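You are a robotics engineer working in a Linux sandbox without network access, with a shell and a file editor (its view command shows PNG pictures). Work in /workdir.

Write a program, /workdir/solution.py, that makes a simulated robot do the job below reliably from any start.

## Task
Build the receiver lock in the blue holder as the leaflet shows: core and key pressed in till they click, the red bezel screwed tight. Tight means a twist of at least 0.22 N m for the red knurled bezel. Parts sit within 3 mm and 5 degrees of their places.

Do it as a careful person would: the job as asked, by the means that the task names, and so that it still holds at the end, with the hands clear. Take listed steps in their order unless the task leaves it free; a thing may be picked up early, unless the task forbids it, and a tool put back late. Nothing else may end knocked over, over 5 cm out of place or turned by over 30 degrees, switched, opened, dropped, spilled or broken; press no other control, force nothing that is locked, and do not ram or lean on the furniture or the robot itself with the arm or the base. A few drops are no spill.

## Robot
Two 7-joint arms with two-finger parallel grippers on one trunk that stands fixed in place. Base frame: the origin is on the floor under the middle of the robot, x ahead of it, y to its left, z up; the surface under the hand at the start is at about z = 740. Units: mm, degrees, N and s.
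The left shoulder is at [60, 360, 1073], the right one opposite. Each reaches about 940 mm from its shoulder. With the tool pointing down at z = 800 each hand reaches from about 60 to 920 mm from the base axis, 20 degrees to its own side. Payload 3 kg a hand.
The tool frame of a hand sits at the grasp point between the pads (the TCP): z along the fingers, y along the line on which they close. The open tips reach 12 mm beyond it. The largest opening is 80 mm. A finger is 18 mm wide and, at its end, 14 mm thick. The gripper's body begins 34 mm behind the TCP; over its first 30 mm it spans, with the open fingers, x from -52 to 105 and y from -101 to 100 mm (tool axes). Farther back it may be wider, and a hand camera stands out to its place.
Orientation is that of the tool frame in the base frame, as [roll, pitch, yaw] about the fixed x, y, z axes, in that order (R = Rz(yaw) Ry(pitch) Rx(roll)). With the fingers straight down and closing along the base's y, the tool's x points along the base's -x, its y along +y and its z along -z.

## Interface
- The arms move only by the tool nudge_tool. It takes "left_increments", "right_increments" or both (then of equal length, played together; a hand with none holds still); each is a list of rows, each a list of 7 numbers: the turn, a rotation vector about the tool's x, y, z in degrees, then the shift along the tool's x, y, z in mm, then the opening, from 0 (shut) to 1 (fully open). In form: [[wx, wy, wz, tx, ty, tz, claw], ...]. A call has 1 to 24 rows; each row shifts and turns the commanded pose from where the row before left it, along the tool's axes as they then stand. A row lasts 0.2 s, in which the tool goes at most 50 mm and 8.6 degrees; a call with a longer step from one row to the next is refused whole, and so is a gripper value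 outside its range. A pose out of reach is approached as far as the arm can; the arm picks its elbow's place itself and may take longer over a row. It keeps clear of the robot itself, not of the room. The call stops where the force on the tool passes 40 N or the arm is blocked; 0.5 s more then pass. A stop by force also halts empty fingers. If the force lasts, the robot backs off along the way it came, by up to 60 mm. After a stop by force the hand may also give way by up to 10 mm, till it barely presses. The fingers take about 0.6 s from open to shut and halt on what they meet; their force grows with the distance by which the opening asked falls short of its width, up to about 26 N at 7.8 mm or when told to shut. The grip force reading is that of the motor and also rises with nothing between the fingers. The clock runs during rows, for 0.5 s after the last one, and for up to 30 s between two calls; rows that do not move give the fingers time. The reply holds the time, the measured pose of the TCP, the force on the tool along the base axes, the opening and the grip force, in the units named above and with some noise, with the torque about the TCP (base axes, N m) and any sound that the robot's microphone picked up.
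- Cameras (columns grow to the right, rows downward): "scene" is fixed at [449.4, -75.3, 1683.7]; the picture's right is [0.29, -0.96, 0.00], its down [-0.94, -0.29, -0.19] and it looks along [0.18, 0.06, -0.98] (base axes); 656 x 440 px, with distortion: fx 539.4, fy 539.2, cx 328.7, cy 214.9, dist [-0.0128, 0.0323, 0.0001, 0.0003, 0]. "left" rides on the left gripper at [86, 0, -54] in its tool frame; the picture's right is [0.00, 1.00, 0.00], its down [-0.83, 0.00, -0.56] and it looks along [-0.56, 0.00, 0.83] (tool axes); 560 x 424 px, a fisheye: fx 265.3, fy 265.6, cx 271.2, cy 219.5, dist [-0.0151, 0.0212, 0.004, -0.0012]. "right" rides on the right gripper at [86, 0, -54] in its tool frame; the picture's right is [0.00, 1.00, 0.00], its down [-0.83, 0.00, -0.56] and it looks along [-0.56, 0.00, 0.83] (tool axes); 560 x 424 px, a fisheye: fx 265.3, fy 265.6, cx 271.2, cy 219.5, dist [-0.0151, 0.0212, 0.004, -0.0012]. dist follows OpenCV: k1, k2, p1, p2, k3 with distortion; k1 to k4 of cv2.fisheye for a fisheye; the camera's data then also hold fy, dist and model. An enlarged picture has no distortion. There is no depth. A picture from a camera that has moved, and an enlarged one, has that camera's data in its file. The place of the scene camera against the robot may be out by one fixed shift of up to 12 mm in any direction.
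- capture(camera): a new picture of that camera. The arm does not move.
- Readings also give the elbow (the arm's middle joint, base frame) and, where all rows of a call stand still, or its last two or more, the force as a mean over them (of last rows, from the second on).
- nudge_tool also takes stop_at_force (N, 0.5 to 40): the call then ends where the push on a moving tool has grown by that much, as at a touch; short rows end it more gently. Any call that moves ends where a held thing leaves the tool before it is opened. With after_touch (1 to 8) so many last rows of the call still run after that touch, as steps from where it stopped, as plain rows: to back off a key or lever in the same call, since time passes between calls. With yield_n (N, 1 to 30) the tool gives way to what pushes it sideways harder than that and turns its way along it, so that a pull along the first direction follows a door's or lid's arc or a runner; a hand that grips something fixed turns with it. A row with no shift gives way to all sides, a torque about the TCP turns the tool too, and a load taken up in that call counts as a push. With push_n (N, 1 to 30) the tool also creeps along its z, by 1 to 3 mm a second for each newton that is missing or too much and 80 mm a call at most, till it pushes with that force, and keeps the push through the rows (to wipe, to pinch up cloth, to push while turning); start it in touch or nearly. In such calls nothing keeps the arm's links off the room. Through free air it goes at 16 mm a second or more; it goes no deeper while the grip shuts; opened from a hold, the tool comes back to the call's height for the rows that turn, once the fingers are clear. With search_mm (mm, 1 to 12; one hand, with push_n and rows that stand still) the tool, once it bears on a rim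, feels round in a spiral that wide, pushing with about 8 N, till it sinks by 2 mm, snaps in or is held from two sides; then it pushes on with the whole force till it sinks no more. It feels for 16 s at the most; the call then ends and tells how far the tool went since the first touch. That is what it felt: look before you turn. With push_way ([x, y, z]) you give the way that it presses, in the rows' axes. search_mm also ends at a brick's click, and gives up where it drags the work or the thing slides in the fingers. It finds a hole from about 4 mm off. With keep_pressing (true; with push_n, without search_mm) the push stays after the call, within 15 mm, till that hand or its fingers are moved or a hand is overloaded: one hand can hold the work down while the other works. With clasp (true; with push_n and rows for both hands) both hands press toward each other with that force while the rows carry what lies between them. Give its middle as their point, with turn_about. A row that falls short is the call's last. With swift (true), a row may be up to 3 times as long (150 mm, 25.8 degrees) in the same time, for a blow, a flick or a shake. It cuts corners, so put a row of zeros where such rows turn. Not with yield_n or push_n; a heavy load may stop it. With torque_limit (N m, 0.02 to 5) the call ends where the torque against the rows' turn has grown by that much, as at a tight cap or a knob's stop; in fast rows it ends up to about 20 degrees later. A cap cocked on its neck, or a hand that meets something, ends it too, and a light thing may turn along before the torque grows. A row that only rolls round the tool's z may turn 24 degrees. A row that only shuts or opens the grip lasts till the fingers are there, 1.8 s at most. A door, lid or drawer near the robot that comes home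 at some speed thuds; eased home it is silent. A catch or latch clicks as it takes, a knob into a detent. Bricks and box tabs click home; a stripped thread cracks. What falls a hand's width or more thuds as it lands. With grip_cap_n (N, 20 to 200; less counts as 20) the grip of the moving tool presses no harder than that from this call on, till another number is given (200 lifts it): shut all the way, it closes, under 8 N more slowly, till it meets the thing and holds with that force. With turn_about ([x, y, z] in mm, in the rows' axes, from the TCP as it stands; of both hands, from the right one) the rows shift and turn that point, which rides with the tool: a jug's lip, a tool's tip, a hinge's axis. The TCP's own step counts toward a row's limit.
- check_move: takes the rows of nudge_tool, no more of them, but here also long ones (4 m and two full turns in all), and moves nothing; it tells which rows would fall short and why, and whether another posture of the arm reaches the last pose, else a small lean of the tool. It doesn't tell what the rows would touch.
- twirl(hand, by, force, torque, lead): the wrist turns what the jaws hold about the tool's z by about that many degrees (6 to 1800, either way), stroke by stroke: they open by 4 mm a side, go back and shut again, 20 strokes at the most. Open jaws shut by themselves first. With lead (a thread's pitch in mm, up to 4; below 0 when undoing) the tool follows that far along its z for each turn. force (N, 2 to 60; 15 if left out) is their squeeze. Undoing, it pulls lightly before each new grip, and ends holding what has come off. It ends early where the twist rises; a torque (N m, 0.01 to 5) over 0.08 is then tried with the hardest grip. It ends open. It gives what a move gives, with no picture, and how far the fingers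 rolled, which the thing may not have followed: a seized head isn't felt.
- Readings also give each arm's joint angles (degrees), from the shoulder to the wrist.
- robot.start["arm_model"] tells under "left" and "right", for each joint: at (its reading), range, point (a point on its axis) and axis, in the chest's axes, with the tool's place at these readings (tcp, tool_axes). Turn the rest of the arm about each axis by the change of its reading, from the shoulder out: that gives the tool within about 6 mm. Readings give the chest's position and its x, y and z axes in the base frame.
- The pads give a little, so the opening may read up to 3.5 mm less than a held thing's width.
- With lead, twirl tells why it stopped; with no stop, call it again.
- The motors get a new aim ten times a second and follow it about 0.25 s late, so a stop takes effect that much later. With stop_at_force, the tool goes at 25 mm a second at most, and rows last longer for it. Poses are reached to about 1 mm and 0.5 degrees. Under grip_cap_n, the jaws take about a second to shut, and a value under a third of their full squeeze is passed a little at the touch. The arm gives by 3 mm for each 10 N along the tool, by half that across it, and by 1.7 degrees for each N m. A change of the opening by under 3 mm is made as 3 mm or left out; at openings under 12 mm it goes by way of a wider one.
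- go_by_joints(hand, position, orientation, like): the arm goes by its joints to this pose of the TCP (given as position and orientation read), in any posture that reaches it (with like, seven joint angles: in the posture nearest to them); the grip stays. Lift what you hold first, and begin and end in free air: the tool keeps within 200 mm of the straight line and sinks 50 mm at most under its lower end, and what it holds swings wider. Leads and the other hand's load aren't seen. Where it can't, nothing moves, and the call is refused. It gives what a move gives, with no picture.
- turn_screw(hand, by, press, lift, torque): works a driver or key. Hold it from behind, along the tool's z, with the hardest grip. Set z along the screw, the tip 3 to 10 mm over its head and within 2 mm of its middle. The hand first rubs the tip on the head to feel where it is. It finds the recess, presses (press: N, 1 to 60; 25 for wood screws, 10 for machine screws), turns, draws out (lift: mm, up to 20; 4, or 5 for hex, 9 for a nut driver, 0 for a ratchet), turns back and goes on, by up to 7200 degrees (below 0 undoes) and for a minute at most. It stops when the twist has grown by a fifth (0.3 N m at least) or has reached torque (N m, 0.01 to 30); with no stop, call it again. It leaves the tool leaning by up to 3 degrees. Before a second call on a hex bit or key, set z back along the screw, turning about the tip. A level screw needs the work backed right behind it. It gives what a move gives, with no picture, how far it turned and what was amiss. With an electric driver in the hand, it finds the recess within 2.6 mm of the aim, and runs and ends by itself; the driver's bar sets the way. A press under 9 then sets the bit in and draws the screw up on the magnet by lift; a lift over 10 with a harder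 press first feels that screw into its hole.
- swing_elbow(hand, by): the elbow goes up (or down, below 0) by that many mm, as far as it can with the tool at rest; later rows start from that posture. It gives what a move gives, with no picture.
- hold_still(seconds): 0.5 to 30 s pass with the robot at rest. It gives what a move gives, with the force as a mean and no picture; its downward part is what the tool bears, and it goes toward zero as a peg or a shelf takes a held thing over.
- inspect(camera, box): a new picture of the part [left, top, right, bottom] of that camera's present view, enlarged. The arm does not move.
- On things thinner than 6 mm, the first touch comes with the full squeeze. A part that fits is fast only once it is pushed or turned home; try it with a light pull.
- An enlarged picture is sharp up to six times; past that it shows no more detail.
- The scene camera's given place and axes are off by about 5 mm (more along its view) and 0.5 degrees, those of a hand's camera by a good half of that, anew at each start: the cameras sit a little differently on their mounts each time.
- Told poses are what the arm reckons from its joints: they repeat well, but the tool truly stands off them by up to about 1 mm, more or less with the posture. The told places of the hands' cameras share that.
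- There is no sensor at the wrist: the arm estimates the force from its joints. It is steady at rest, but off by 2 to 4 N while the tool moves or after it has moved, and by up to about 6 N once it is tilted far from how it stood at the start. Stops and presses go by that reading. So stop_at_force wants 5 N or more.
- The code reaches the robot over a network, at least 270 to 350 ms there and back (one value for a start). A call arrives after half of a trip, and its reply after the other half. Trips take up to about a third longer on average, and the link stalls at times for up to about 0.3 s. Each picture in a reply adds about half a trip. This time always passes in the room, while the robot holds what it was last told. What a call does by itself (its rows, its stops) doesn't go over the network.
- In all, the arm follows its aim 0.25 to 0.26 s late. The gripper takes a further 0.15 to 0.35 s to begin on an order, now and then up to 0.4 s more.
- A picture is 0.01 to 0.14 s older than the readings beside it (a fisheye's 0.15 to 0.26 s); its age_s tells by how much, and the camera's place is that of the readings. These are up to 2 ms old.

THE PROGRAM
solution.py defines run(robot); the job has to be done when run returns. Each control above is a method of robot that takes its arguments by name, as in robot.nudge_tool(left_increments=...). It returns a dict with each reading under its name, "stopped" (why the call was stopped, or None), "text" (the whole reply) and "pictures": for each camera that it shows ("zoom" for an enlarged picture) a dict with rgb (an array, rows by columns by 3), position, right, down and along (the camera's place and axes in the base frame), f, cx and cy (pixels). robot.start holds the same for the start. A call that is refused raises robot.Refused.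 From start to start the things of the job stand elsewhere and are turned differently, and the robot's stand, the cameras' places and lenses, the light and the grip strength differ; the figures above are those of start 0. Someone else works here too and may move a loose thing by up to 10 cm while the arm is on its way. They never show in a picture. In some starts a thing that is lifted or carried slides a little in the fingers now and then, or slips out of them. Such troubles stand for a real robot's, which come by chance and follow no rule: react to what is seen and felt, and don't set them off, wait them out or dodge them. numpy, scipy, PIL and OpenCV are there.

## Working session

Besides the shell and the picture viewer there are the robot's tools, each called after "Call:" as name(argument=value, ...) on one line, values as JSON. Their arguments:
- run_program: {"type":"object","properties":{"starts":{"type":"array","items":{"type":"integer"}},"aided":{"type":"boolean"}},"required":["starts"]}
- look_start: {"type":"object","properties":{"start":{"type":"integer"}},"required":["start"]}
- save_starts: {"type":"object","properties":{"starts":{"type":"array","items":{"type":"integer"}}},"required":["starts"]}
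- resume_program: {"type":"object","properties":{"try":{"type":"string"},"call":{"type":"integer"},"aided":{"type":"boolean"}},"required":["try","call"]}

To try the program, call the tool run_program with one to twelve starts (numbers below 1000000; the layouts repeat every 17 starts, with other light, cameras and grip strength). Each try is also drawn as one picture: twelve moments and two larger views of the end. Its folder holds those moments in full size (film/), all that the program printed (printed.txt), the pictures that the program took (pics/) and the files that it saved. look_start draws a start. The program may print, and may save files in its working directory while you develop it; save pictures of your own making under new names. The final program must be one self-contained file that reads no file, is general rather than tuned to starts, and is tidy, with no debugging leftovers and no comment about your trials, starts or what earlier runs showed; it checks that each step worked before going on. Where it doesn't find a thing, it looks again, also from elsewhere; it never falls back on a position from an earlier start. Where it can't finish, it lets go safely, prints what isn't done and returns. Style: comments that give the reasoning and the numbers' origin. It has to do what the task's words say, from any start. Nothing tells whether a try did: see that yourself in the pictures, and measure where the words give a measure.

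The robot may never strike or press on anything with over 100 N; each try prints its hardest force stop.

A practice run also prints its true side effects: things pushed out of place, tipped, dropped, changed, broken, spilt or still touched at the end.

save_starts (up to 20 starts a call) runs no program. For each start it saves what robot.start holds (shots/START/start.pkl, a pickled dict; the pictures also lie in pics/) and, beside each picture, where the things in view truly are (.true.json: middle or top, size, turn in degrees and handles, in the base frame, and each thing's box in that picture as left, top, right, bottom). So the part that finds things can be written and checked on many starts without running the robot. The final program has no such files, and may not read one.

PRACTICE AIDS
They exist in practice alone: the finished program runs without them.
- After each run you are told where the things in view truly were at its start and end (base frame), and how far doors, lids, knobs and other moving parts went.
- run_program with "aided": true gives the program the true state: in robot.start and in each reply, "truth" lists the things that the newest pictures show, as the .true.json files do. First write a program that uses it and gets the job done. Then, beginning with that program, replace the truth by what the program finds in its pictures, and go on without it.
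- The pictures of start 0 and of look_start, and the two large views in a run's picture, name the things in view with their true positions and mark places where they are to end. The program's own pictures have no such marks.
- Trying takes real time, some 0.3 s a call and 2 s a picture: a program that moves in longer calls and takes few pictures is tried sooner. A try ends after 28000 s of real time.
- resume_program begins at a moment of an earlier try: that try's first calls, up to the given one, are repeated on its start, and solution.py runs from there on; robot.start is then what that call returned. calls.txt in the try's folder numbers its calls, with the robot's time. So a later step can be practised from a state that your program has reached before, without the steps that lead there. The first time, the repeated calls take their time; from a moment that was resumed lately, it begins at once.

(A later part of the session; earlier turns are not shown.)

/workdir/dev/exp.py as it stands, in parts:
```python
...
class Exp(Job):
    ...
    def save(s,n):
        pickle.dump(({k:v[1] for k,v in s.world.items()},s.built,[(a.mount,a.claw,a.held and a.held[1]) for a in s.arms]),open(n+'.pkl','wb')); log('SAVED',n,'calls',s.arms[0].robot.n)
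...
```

Call:
run_program(starts=[136,137,138,139,140,141,142,143,144,145], aided=false)

```text
start 136: the program ran to its end; ended at 919 s after 414 calls; force stops 0; side effects: none; picture: runs/048_start136/film.png
truly, at the start (base frame, mm): blue lock holder middle [632.0, -125.0, 756.0], turned -170.0 degrees; chrome lock shell middle [692.0, 272.0, 779.0], turned -14.0 degrees; long steel pin middle [725.0, 163.0, 765.0], turned -5.0 degrees; dark plunger middle [779.0, 163.0, 750.0], turned -93.0 degrees; brass barrel middle [635.0, 104.0, 762.0], turned -9.0 degrees; rubber boot middle [603.0, 270.0, 762.0], turned -8.0 degrees; black faced core middle [609.0, 67.0, 758.0], turned -22.0 degrees; red knurled bezel middle [582.0, 164.0, 756.0], turned -95.0 degrees; orange key middle [577.0, 94.0, 775.0], turned -95.0 degrees; receiver parts board middle [647.0, 163.0, 752.0], turned -95.0 degrees; receiver lock leaflet middle [910.0, -45.0, 873.0], turned -90.0 degrees
truly, at the end (base frame, mm): blue lock holder middle [632.0, -125.0, 756.0], turned -170.0 degrees; chrome lock shell middle [689.0, -115.0, 790.0], turned 10.0 degrees; long steel pin middle [636.0, -124.0, 771.0], turned -82.0 degrees; dark plunger middle [689.0, -115.0, 784.0], turned 169.0 degrees; brass barrel middle [689.0, -115.0, 807.0], turned 8.0 degrees; rubber boot middle [689.0, -115.0, 797.0], turned -50.0 degrees; black faced core middle [689.0, -115.0, 814.0], turned -172.0 degrees; red knurled bezel middle [689.0, -115.0, 817.0], turned -176.0 degrees; orange key middle [690.0, -115.0, 833.0], turned -169.0 degrees; green t-shirt middle [613.0, -647.0, 781.0], its own corners (two of the hem, then the upper outer ends) [[744.0, -648.0, 743.0],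 [597.0, -671.0, 742.0], [710.0, -542.0, 741.0], [698.0, -713.0, 741.0]], the middle of its top edge [483.0, -621.0, 748.0], 13% lying open
The lock is built.

start 137: the program ran to its end; ended at 1099 s after 503 calls; force stops 0; side effects: none; picture: runs/048_start137/film.png
truly, at the start (base frame, mm): blue lock holder middle [700.0, -173.0, 756.0], turned 11.0 degrees; chrome lock shell middle [687.0, 294.0, 775.0], turned -112.0 degrees; long steel pin middle [789.0, 170.0, 765.0], turned 8.0 degrees; dark plunger middle [731.0, 300.0, 750.0], turned 9.0 degrees; brass barrel middle [743.0, 44.0, 762.0], turned -165.0 degrees; rubber boot middle [689.0, 217.0, 762.0], turned 47.0 degrees; black faced core middle [748.0, 191.0, 758.0], turned -103.0 degrees; red knurled bezel middle [636.0, 145.0, 756.0], turned -177.0 degrees; orange key middle [658.0, 73.0, 775.0], turned -84.0 degrees; receiver parts board middle [713.0, 155.0, 752.0], turned -84.0 degrees
truly, at the end (base frame, mm): blue lock holder middle [700.0, -173.0, 756.0], turned 11.0 degrees; chrome lock shell middle [644.0, -184.0, 790.0], turned -169.0 degrees; long steel pin middle [696.0, -174.0, 771.0], turned -79.0 degrees; brass barrel middle [644.0, -183.0, 807.0], turned -170.0 degrees; rubber boot middle [643.0, -184.0, 797.0], turned 23.0 degrees; black faced core middle [644.0, -183.0, 814.0], turned -169.0 degrees; red knurled bezel middle [644.0, -184.0, 817.0], turned 109.0 degrees; orange key middle [644.0, -183.0, 833.0], turned -165.0 degrees; green t-shirt middle [663.0, -647.0, 781.0], its own corners (two of the hem, then the upper outer ends) [[794.0, -648.0, 743.0], [647.0, -671.0, 742.0], [760.0, -542.0, 741.0], [748.0, -713.0, 741.0]], the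 middle of its top edge [533.0, -621.0, 748.0], 13% lying open
boot: the boot isn't as it was
boot: the boot isn't where it was
The lock is built.

start 138: the program ran to its end; ended at 1150 s after 535 calls; force stops 0; side effects: none; picture: runs/048_start138/film.png
truly, at the start (base frame, mm): blue lock holder middle [740.0, -118.0, 756.0], turned 90.0 degrees; chrome lock shell middle [624.0, 258.0, 779.0], turned 102.0 degrees; long steel pin middle [793.0, 262.0, 765.0], turned 2.0 degrees; dark plunger middle [854.0, 203.0, 750.0], turned 88.0 degrees; brass barrel middle [856.0, 287.0, 750.0], turned 3.0 degrees; rubber boot middle [662.0, 384.0, 759.0], turned 111.0 degrees; black faced core middle [630.0, 128.0, 754.0], turned -73.0 degrees; red knurled bezel middle [777.0, 380.0, 755.0], turned 125.0 degrees; orange key middle [651.0, 180.0, 775.0], turned -90.0 degrees; receiver parts board middle [715.0, 255.0, 752.0], turned -90.0 degrees; green t-shirt middle [663.0, -547.0, 781.0], its own corners (two of the hem, then the upper outer ends) [[794.0, -548.0, 743.0], [647.0, -571.0, 742.0], [759.0, -442.0, 741.0], [748.0, -614.0, 741.0]], the middle of its top edge [532.0, -521.0, 748.0], 13% lying open
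truly, at the end (base frame, mm): blue lock holder middle [740.0, -118.0, 756.0], turned 90.0 degrees; chrome lock shell middle [740.0, -175.0, 790.0], turned -89.0 degrees; long steel pin middle [740.0, -122.0, 771.0], turned 0.0 degrees; dark plunger middle [740.0, -175.0, 784.0], turned -35.0 degrees; brass barrel middle [740.0, -175.0, 807.0], turned -90.0 degrees; rubber boot middle [740.0, -175.0, 797.0], turned 45.0 degrees; black faced core middle [740.0, -175.0, 814.0], turned 90.0 degrees; red knurled bezel middle [740.0, -175.0, 817.0], turned 32.0 degrees; orange key middle [740.0, -175.0, 833.0], turned -88.0 degrees; green t-shirt middle [663.0, -547.0, 781.0], its own corners (two of the hem, then the upper outer ends) [[794.0, -548.0, 743.0], [647.0, -571.0, 742.0], [759.0, -442.0, 741.0], [748.0, -614.0, 741.0]], the middle of its top edge [532.0, -521.0, 748.0], 13% lying open
The lock is built.

start 139: the program ran to its end; ended at 941 s after 424 calls; force stops 0; side effects: none; picture: runs/048_start139/film.png
truly, at the start (base frame, mm): blue lock holder middle [663.0, -221.0, 756.0], turned -53.0 degrees; chrome lock shell middle [637.0, 139.0, 779.0], turned 113.0 degrees; long steel pin middle [728.0, 64.0, 765.0], turned 3.0 degrees; dark plunger middle [629.0, 59.0, 759.0], turned -110.0 degrees; brass barrel middle [787.0, 50.0, 750.0], turned -95.0 degrees; rubber boot middle [583.0, 121.0, 762.0], turned -88.0 degrees; black faced core middle [652.0, -103.0, 748.0], turned 111.0 degrees; red knurled bezel middle [733.0, 183.0, 755.0], turned -44.0 degrees; orange key middle [590.0, -24.0, 775.0], turned -88.0 degrees; receiver parts board middle [651.0, 54.0, 752.0], turned -88.0 degrees
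truly, at the end (base frame, mm): blue lock holder middle [663.0, -221.0, 756.0], turned -53.0 degrees; chrome lock shell middle [629.0, -176.0, 790.0], turned 127.0 degrees; long steel pin middle [660.0, -218.0, 771.0], turned 36.0 degrees; dark plunger middle [629.0, -175.0, 784.0], turned -131.0 degrees; brass barrel middle [629.0, -176.0, 807.0], turned 126.0 degrees; rubber boot middle [628.0, -175.0, 797.0], turned -112.0 degrees; black faced core middle [629.0, -176.0, 814.0], turned -55.0 degrees; red knurled bezel middle [629.0, -176.0, 817.0], turned -146.0 degrees; orange key middle [630.0, -176.0, 833.0], turned -52.0 degrees; green t-shirt middle [613.0, -747.0, 781.0], its own corners (two of the hem, then the upper outer ends) [[744.0, -748.0, 743.0], [597.0, -771.0, 742.0], [710.0, -642.0, 741.0], [698.0, -813.0, 741.0]], the middle of its top edge [483.0, -721.0, 748.0], 13% lying open
The lock is built.

start 140: the program ran to its end; ended at 887 s after 409 calls; force stops 0; side effects: none; picture: runs/048_start140/film.png
truly, at the start (base frame, mm): blue lock holder middle [638.0, -205.0, 756.0], turned 18.0 degrees; chrome lock shell middle [704.0, 1.0, 779.0], turned 153.0 degrees; long steel pin middle [720.0, 109.0, 765.0], turned -5.0 degrees; dark plunger middle [763.0, 200.0, 759.0], turned -24.0 degrees; brass barrel middle [717.0, 246.0, 750.0], turned 162.0 degrees; rubber boot middle [603.0, 214.0, 762.0], turned -159.0 degrees; black faced core middle [650.0, 212.0, 758.0], turned -151.0 degrees; red knurled bezel middle [631.0, 92.0, 756.0], turned 123.0 degrees; orange key middle [569.0, 48.0, 775.0], turned -98.0 degrees; receiver parts board middle [642.0, 113.0, 752.0], turned -98.0 degrees
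truly, at the end (base frame, mm): blue lock holder middle [638.0, -205.0, 756.0], turned 18.0 degrees; chrome lock shell middle [584.0, -223.0, 790.0], turned -160.0 degrees; long steel pin middle [634.0, -206.0, 771.0], turned -72.0 degrees; dark plunger middle [583.0, -223.0, 784.0], turned -61.0 degrees; brass barrel middle [583.0, -223.0, 807.0], turned 18.0 degrees; rubber boot middle [583.0, -222.0, 797.0], turned 170.0 degrees; black faced core middle [583.0, -223.0, 814.0], turned -162.0 degrees; red knurled bezel middle [584.0, -223.0, 817.0], turned 64.0 degrees; orange key middle [584.0, -222.0, 832.0], turned -159.0 degrees; green t-shirt middle [613.0, -697.0, 781.0], its own corners (two of the hem, then the upper outer ends) [[744.0, -698.0, 743.0], [597.0, -721.0, 742.0], [710.0, -592.0, 741.0], [698.0, -763.0, 741.0]], the middle of its top edge [483.0, -671.0, 748.0], 13% lying open
The lock is built.

start 141: the program ran to its end; ended at 1225 s after 527 calls; force stops 0; side effects: none; picture: runs/048_start141/film.png
truly, at the start (base frame, mm): blue lock holder middle [655.0, -177.0, 756.0], turned -11.0 degrees; chrome lock shell middle [758.0, 285.0, 755.0], turned -178.0 degrees; long steel pin middle [793.0, 112.0, 765.0], turned 2.0 degrees; dark plunger middle [770.0, -42.0, 750.0], turned 3.0 degrees; brass barrel middle [819.0, -35.0, 753.0], turned -47.0 degrees; rubber boot middle [650.0, 175.0, 762.0], turned -90.0 degrees; black faced core middle [758.0, 154.0, 758.0], turned 28.0 degrees; red knurled bezel middle [686.0, 80.0, 756.0], turned -16.0 degrees; orange key middle [651.0, 30.0, 775.0], turned -90.0 degrees; receiver parts board middle [715.0, 105.0, 752.0], turned -90.0 degrees
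truly, at the end (base frame, mm): blue lock holder middle [655.0, -177.0, 756.0], turned -11.0 degrees; chrome lock shell middle [599.0, -166.0, 790.0], turned 170.0 degrees; long steel pin middle [651.0, -177.0, 771.0], turned 78.0 degrees; dark plunger middle [599.0, -166.0, 784.0], turned 158.0 degrees; brass barrel middle [599.0, -166.0, 807.0], turned -12.0 degrees; rubber boot middle [599.0, -166.0, 797.0], turned -131.0 degrees; black faced core middle [599.0, -166.0, 814.0], turned 167.0 degrees; red knurled bezel middle [599.0, -166.0, 817.0], turned -74.0 degrees; orange key middle [600.0, -167.0, 833.0], turned 168.0 degrees; green t-shirt middle [663.0, -697.0, 781.0], its own corners (two of the hem, then the upper outer ends) [[794.0, -698.0, 743.0], [647.0, -721.0, 742.0], [759.0, -592.0, 741.0], [748.0, -764.0, 741.0]], the middle of its top edge [532.0, -671.0, 748.0], 13% lying open
plunger: the plunger isn't as it was
plunger: the plunger isn't where it was
boot: stopped in row 1 (left hand): the held thing left the tool; the commanded pose is now the measured one
The lock is built.

start 142: the program ran to its end; ended at 963 s after 448 calls; force stops 0; side effects: none; picture: runs/048_start142/film.png
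truly, at the start (base frame, mm): blue lock holder middle [622.0, -81.0, 756.0], turned -17.0 degrees; chrome lock shell middle [580.0, 210.0, 779.0], turned 101.0 degrees; long steel pin middle [743.0, 212.0, 765.0], turned 2.0 degrees; dark plunger middle [619.0, 305.0, 759.0], turned 130.0 degrees; brass barrel middle [757.0, 98.0, 762.0], turned 18.0 degrees; rubber boot middle [691.0, 72.0, 758.0], turned -104.0 degrees; black faced core middle [727.0, 354.0, 748.0], turned 68.0 degrees; red knurled bezel middle [635.0, 129.0, 756.0], turned 10.0 degrees; orange key middle [601.0, 130.0, 775.0], turned -90.0 degrees; receiver parts board middle [665.0, 205.0, 752.0], turned -90.0 degrees
truly, at the end (base frame, mm): blue lock holder middle [622.0, -81.0, 756.0], turned -17.0 degrees; chrome lock shell middle [567.0, -64.0, 790.0], turned 163.0 degrees; long steel pin middle [618.0, -80.0, 771.0], turned 71.0 degrees; brass barrel middle [567.0, -64.0, 807.0], turned -19.0 degrees; rubber boot middle [566.0, -64.0, 797.0], turned -104.0 degrees; black faced core middle [567.0, -64.0, 814.0], turned -17.0 degrees; red knurled bezel middle [567.0, -64.0, 817.0], turned -1.0 degrees; orange key middle [567.0, -64.0, 833.0], turned -17.0 degrees; green t-shirt middle [613.0, -597.0, 781.0], its own corners (two of the hem, then the upper outer ends) [[744.0, -598.0, 743.0], [597.0, -621.0, 742.0], [710.0, -492.0, 741.0], [698.0, -663.0, 741.0]], the middle of its top edge [483.0, -571.0, 748.0], 13% lying open
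barrel: the barrel isn't as it was
barrel: the barrel isn't where it was
bezel: no clear way for the left hand
The lock is built.

start 143: the program ran to its end; ended at 1108 s after 521 calls; force stops 0; side effects: none; picture: runs/048_start143/film.png
truly, at the start (base frame, mm): blue lock holder middle [604.0, -240.0, 756.0], turned 44.0 degrees; chrome lock shell middle [737.0, 287.0, 755.0], turned -173.0 degrees; long steel pin middle [748.0, 116.0, 765.0], turned -2.0 degrees; dark plunger middle [580.0, 182.0, 759.0], turned 148.0 degrees; brass barrel middle [728.0, -2.0, 762.0], turned 5.0 degrees; rubber boot middle [600.0, -10.0, 759.0], turned 51.0 degrees; black faced core middle [681.0, 214.0, 758.0], turned 4.0 degrees; red knurled bezel middle [642.0, 87.0, 756.0], turned -74.0 degrees; orange key middle [601.0, 45.0, 775.0], turned -94.0 degrees; receiver parts board middle [670.0, 115.0, 752.0], turned -94.0 degrees; receiver lock leaflet middle [911.0, -131.0, 873.0], turned -89.0 degrees
truly, at the end (base frame, mm): blue lock holder middle [604.0, -240.0, 756.0], turned 44.0 degrees; chrome lock shell middle [563.0, -280.0, 790.0], turned 45.0 degrees; long steel pin middle [601.0, -243.0, 771.0], turned -46.0 degrees; rubber boot middle [564.0, -280.0, 797.0], turned 74.0 degrees; black faced core middle [563.0, -279.0, 814.0], turned 44.0 degrees; red knurled bezel middle [563.0, -280.0, 817.0], turned 7.0 degrees; orange key middle [564.0, -279.0, 832.0], turned -133.0 degrees; green t-shirt middle [613.0, -697.0, 781.0], its own corners (two of the hem, then the upper outer ends) [[744.0, -698.0, 743.0], [597.0, -721.0, 742.0], [709.0, -592.0, 741.0], [698.0, -764.0, 741.0]], the middle of its top edge [482.0,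 -671.0, 748.0], 13% lying open
plunger: stopped in row 4 (right hand): the held thing left the tool; the commanded pose is now the measured one
boot: stopped in row 2 (right hand): the held thing left the tool; the commanded pose is now the measured one
bezel: stopped in row 5 (right hand): the held thing left the tool; the commanded pose is now the measured one
bezel: the bezel has slid
The lock is built.

start 144: the program ran to its end; ended at 1123 s after 542 calls; force stops 0; side effects: none; picture: runs/048_start144/film.png
truly, at the start (base frame, mm): blue lock holder middle [606.0, -201.0, 756.0], turned -73.0 degrees; chrome lock shell middle [744.0, 163.0, 779.0], turned -21.0 degrees; long steel pin middle [743.0, 62.0, 765.0], turned 1.0 degrees; dark plunger middle [767.0, -106.0, 750.0], turned -125.0 degrees; brass barrel middle [608.0, 208.0, 750.0], turned -1.0 degrees; rubber boot middle [668.0, 144.0, 762.0], turned -117.0 degrees; black faced core middle [699.0, -58.0, 757.0], turned -95.0 degrees; red knurled bezel middle [604.0, 62.0, 756.0], turned -14.0 degrees; orange key middle [601.0, -20.0, 775.0], turned -90.0 degrees; receiver parts board middle [665.0, 55.0, 752.0], turned -90.0 degrees; receiver lock leaflet middle [919.0, -183.0, 873.0], turned -90.0 degrees
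truly, at the end (base frame, mm): blue lock holder middle [606.0, -201.0, 756.0], turned -73.0 degrees; chrome lock shell middle [590.0, -146.0, 790.0], turned -73.0 degrees; long steel pin middle [605.0, -197.0, 771.0], turned -163.0 degrees; rubber boot middle [589.0, -147.0, 797.0], turned -158.0 degrees; black faced core middle [590.0, -147.0, 814.0], turned 107.0 degrees; red knurled bezel middle [590.0, -146.0, 817.0], turned -60.0 degrees; orange key middle [590.0, -147.0, 833.0], turned -72.0 degrees; green t-shirt middle [613.0, -747.0, 781.0], its own corners (two of the hem, then the upper outer ends) [[744.0, -748.0, 743.0], [597.0, -771.0, 742.0], [710.0, -642.0, 741.0], [698.0, -813.0, 741.0]], the middle of its top edge [483.0, -721.0, 748.0], 13% lying open
barrel: stopped in row 8 (right hand): the held thing left the tool; the commanded pose is now the measured one
bezel: stopped in row 7 (left hand): the held thing left the tool; the commanded pose is now the measured one
The lock is built.

start 145: the program ran to its end; ended at 953 s after 426 calls; force stops 0; side effects: none; picture: runs/048_start145/film.png
truly, at the start (base frame, mm): blue lock holder middle [658.0, -65.0, 756.0], turned 16.0 degrees; chrome lock shell middle [665.0, 353.0, 779.0], turned 61.0 degrees; long steel pin middle [743.0, 262.0, 765.0], turned 1.0 degrees; dark plunger middle [773.0, 152.0, 759.0], turned 84.0 degrees; brass barrel middle [557.0, 209.0, 762.0], turned -88.0 degrees; rubber boot middle [713.0, 144.0, 762.0], turned 173.0 degrees; black faced core middle [636.0, 251.0, 758.0], turned 62.0 degrees; red knurled bezel middle [591.0, 124.0, 753.0], turned 162.0 degrees; orange key middle [601.0, 180.0, 775.0], turned -90.0 degrees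; receiver parts board middle [665.0, 255.0, 752.0], turned -90.0 degrees
truly, at the end (base frame, mm): blue lock holder middle [658.0, -65.0, 756.0], turned 16.0 degrees; chrome lock shell middle [603.0, -80.0, 790.0], turned 16.0 degrees; long steel pin middle [654.0, -66.0, 771.0], turned -74.0 degrees; dark plunger middle [603.0, -80.0, 784.0], turned 53.0 degrees; brass barrel middle [603.0, -80.0, 807.0], turned -166.0 degrees; rubber boot middle [602.0, -80.0, 797.0], turned 150.0 degrees; black faced core middle [603.0, -80.0, 814.0], turned -166.0 degrees; red knurled bezel middle [603.0, -80.0, 817.0], turned 123.0 degrees; orange key middle [603.0, -80.0, 833.0], turned -163.0 degrees; green t-shirt middle [613.0, -547.0, 781.0], its own corners (two of the hem, then the upper outer ends) [[744.0, -548.0, 743.0], [597.0, -571.0, 742.0], [709.0, -442.0, 741.0], [698.0, -614.0, 741.0]], the middle of its top edge [482.0, -521.0, 748.0], 13% lying open; receiver parts board middle [665.0, 255.0, 752.0], turned -90.0 degrees
shell: stopped in row 6 (left hand): the held thing left the tool; the commanded pose is now the measured one
The lock is built.
```

```bash
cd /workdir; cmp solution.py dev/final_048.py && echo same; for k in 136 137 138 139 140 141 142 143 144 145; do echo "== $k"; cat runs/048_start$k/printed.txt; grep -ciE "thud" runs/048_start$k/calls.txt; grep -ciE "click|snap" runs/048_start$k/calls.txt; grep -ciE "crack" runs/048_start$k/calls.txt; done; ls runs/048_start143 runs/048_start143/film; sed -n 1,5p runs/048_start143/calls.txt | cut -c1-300
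```

```text
same
== 136
The lock is built.
0
0
0
== 137
boot: the boot isn't as it was
boot: the boot isn't where it was
The lock is built.
0
0
0
== 138
The lock is built.
0
0
0
== 139
The lock is built.
0
0
0
== 140
The lock is built.
0
0
0
== 141
plunger: the plunger isn't as it was
plunger: the plunger isn't where it was
boot: stopped in row 1 (left hand): the held thing left the tool; the commanded pose is now the measured one
The lock is built.
0
0
0
== 142
barrel: the barrel isn't as it was
barrel: the barrel isn't where it was
bezel: no clear way for the left hand
The lock is built.
0
0
0
== 143
plunger: stopped in row 4 (right hand): the held thing left the tool; the commanded pose is now the measured one
boot: stopped in row 2 (right hand): the held thing left the tool; the commanded pose is now the measured one
bezel: stopped in row 5 (right hand): the held thing left the tool; the commanded pose is now the measured one
bezel: the bezel has slid
The lock is built.
0
0
0
== 144
barrel: stopped in row 8 (right hand): the held thing left the tool; the commanded pose is now the measured one
bezel: stopped in row 7 (left hand): the held thing left the tool; the commanded pose is now the measured one
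The lock is built.
0
0
0
== 145
shell: stopped in row 6 (left hand): the held thing left the tool; the commanded pose is now the measured one
The lock is built.
0
0
0
runs/048_start143:
calls.txt
film
film.png
pics
printed.txt
solution.py

runs/048_start143/film:
00_0s.png
01_79s.png
02_104s.png
03_151s.png
04_191s.png
05_266s.png
06_335s.png
07_483s.png
08_600s.png
09_825s.png
10_978s.png
11_1108s.png
1 1.1 s nudge_tool
2 1.6 s inspect
3 7.5 s nudge_tool
4 7.8 s inspect
5 15.5 s nudge_tool
```

View /workdir/runs/048_start143/film.png

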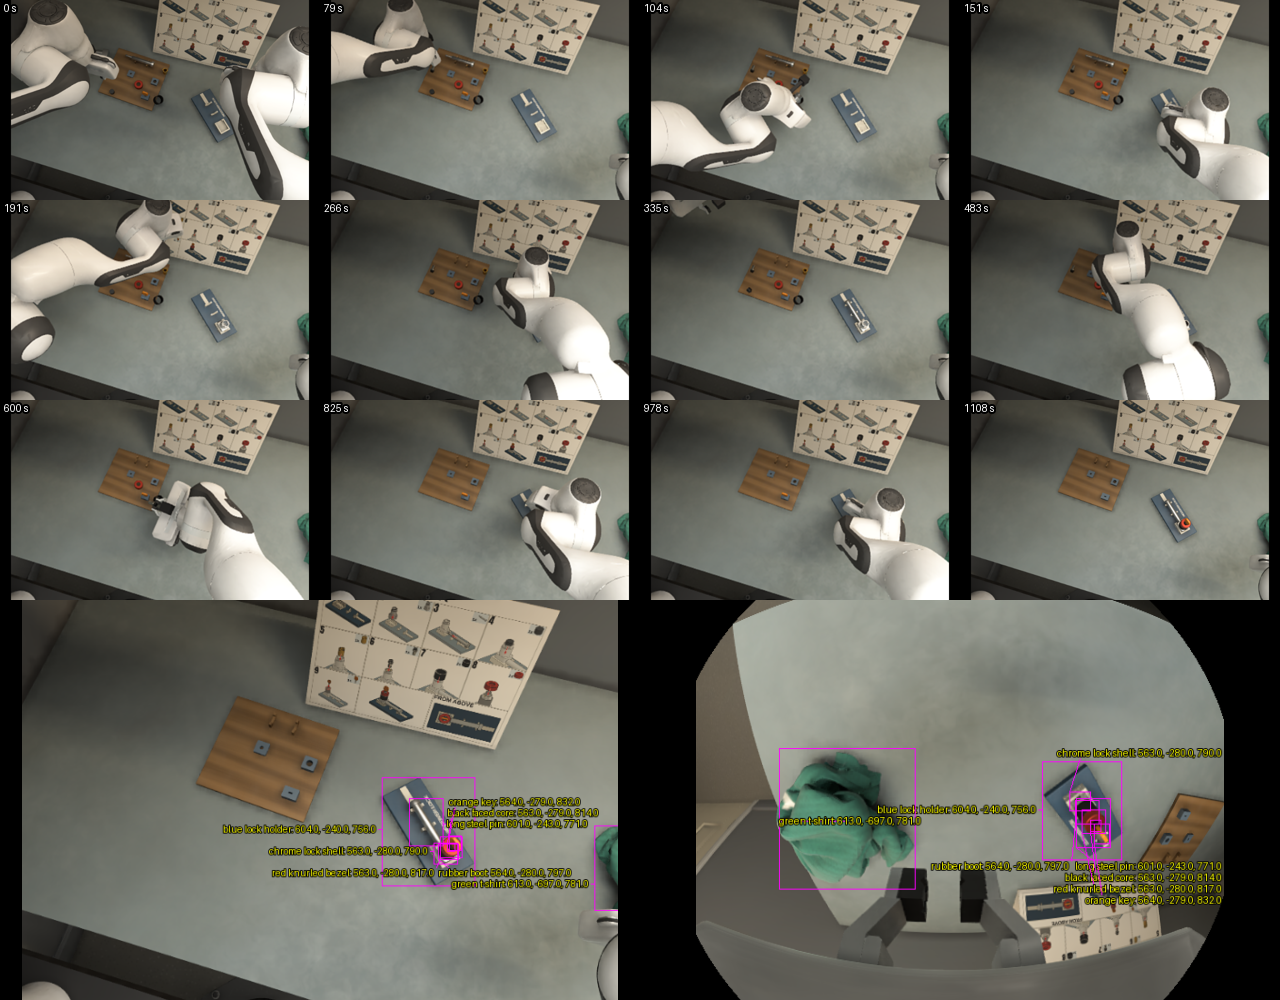

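```bash
cd /workdir; python3 - <<'E'
from PIL import Image, ImageDraw
import glob
ims=[]
for k in range(136,146):
    f=sorted(glob.glob(f'runs/048_start{k}/film/11_*.png'))[0]
    im=Image.open(f).convert('RGB'); ImageDraw.Draw(im).text((5,5),str(k),fill=(255,255,0)); ims.append(im)
w,h=ims[0].size; print(w,h)
for n,part in enumerate((ims[:6],ims[6:])):
    rows=(len(part)+1)//2
    M=Image.new('RGB',(2*w,rows*h))
    for i,im in enumerate(part): M.paste(im,((i%2)*w,(i//2)*h))
    M.save(f'/tmp/ends048_{n}.png')
E
sed -n 1,60p solution.py; grep -n "def build" -A62 solution.py | tail -75
```

```text
640 400
"""Builds the receiver lock in its holder: shell, pin, plunger, barrel, core, boot, bezel, key.

Every thing has a model whose edges are fitted to enlarged pictures of the hands' cameras. That
gives its pose on the table, in the fingers and in the lock to about half a mm. Each part is taken
from above, passed to the other hand if it lay the wrong way, lined up with its seat in one picture
and let down by feel. It counts as built in once it has been seen at its place; the core and the key
also have to have clicked, and the bezel to have taken its torque. After any trouble the hands get
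clear, look again and go on from what they see.
"""

import math
from contextlib import suppress
from functools import cache, cached_property
from itertools import product

import cv2
import numpy as np
from scipy.ndimage import map_coordinates
from scipy.sparse import csr_matrix
from scipy.spatial.transform import Rotation

# ----------------------------------------------------------------------------
# Poses: 4 x 4 matrices, in mm and degrees
# ----------------------------------------------------------------------------

X, Y, Z = np.eye(3)


def unit(v):
    v = np.asarray(v, float)
    return v / (np.linalg.norm(v, axis=-1, keepdims=True) + 1e-12)


def shift(x=0.0, y=0.0, z=0.0):
    pose = np.eye(4)
    pose[:3, 3] = x, y, z
    return pose


def turn(axis, degrees):
    pose = np.eye(4)
    pose[:3, :3] = cv2.Rodrigues(np.radians(degrees) * np.asarray(axis, float))[0]
    return pose


def frame(x, y, z, origin=(0, 0, 0)):
    pose = np.eye(4)
    pose[:3] = np.stack([x, y, z, origin], axis=1)
    return pose


def inverse(pose):
    back = np.eye(4)
    back[:3, :3] = pose[:3, :3].T
    back[:3, 3] = -pose[:3, :3].T @ pose[:3, 3]
    return back


def apply(pose, points):
    return np.asarray(points, float) @ pose[:3, :3].T + pose[:3, 3]
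1564-            if abs(up[2]) < 0.5]
1565-
1566-
1567-def reachable(arm, pose, grips):
1568-    """The grips that this arm can take and lift from, with its strain added to their cost."""
1569-    if not grips:
1570-        return []
1571-    # Grips of one attitude lie within a few cm of each other, so one of them stands for all.
1572-    kinds = [grip.pose[:3, :3].round(3).tobytes() for grip in grips]
1573-    tools = dict(zip(kinds, (pose @ grip.pose for grip in grips)))
1574-    poses = np.array(list(tools.values()))
1575-    strain = arm.strain(np.vstack([poses, poses @ shift(z=-60)]))[1].reshape(2, -1).max(axis=0)
1576-    strain = dict(zip(tools, strain))
1577-    return [Grip(grip.pose, grip.width, grip.cost + strain[kind])
1578-            for grip, kind in zip(grips, kinds) if strain[kind] < np.inf]
1579-
1580-
1581-def with_room(part, pose, grips, things, slack, least=0.7):
1582-    """Yields the grips that the open fingers can get to, about best first, with their opening."""
--
2399:    def build(self, part):
2400-        """Take the steps that the part's state calls for till it is built in, or give up."""
2401-        limit = self.troubles + 14
2402-        for arm in self.arms:
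2403-            arm.whim = 0 * X
2404-        for _ in range(80):
2405-            carrier = next((arm for arm in self.arms if arm.held), None)
2406-            try:
2407-                for arm in self.arms:
2408-                    if arm.mount is MOUNT:
2409-                        arm.calibrate()
2410-                if self.stale or not (carrier or part.name in self.world):
2411-                    self.survey(part)
2412-                    self.stale = False
2413-                elif carrier:
2414-                    self.pass_on(carrier, part)
2415-                elif part.name in self.built:
2416-                    self.review(self.builder, part)
2417-                elif part.name not in self.examined:
2418-                    self.examine(part)
2419-                elif self.advance(part):
2420-                    return True
2421-            except (Trouble, LookupError, ValueError) as trouble:  # these too: nothing left to fit
2422-                print(f"{part.name}: {trouble}")
2423-                # Troubles that keep coming may stem from a wrong idea of where things are.
2424-                self.stale |= isinstance(trouble, Moved) or (limit - self.troubles) % 5 == 1
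2425-                with suppress(Trouble):
2426-                    self.recover(part)
2427-            if self.troubles >= limit:
2428-                break
2429-        return False
2430-
2431-    def clear_hands(self, part):
2432-        """Put down what is still held and take both hands out of the way."""
2433-        for arm in self.arms:
2434-            for _ in range(4):
2435-                try:
2436-                    if arm.held:
2437-                        self.set_down(arm, arm.part)
2438-                    arm.park()
2439-                    break
2440-                except Trouble:
2441-                    with suppress(Trouble):
2442-                        self.recover(part)
2443-
2444-
2445-def run(robot):
2446-    job = Job(robot)
2447-    for k, part in enumerate(PARTS):
2448-        if not job.build(part):
2449-            print("Not built in:", ", ".join(left.name for left in PARTS[k:]))
2450-            break
2451-    else:
2452-        print("The lock is built.")
2453-    job.clear_hands(part)
```

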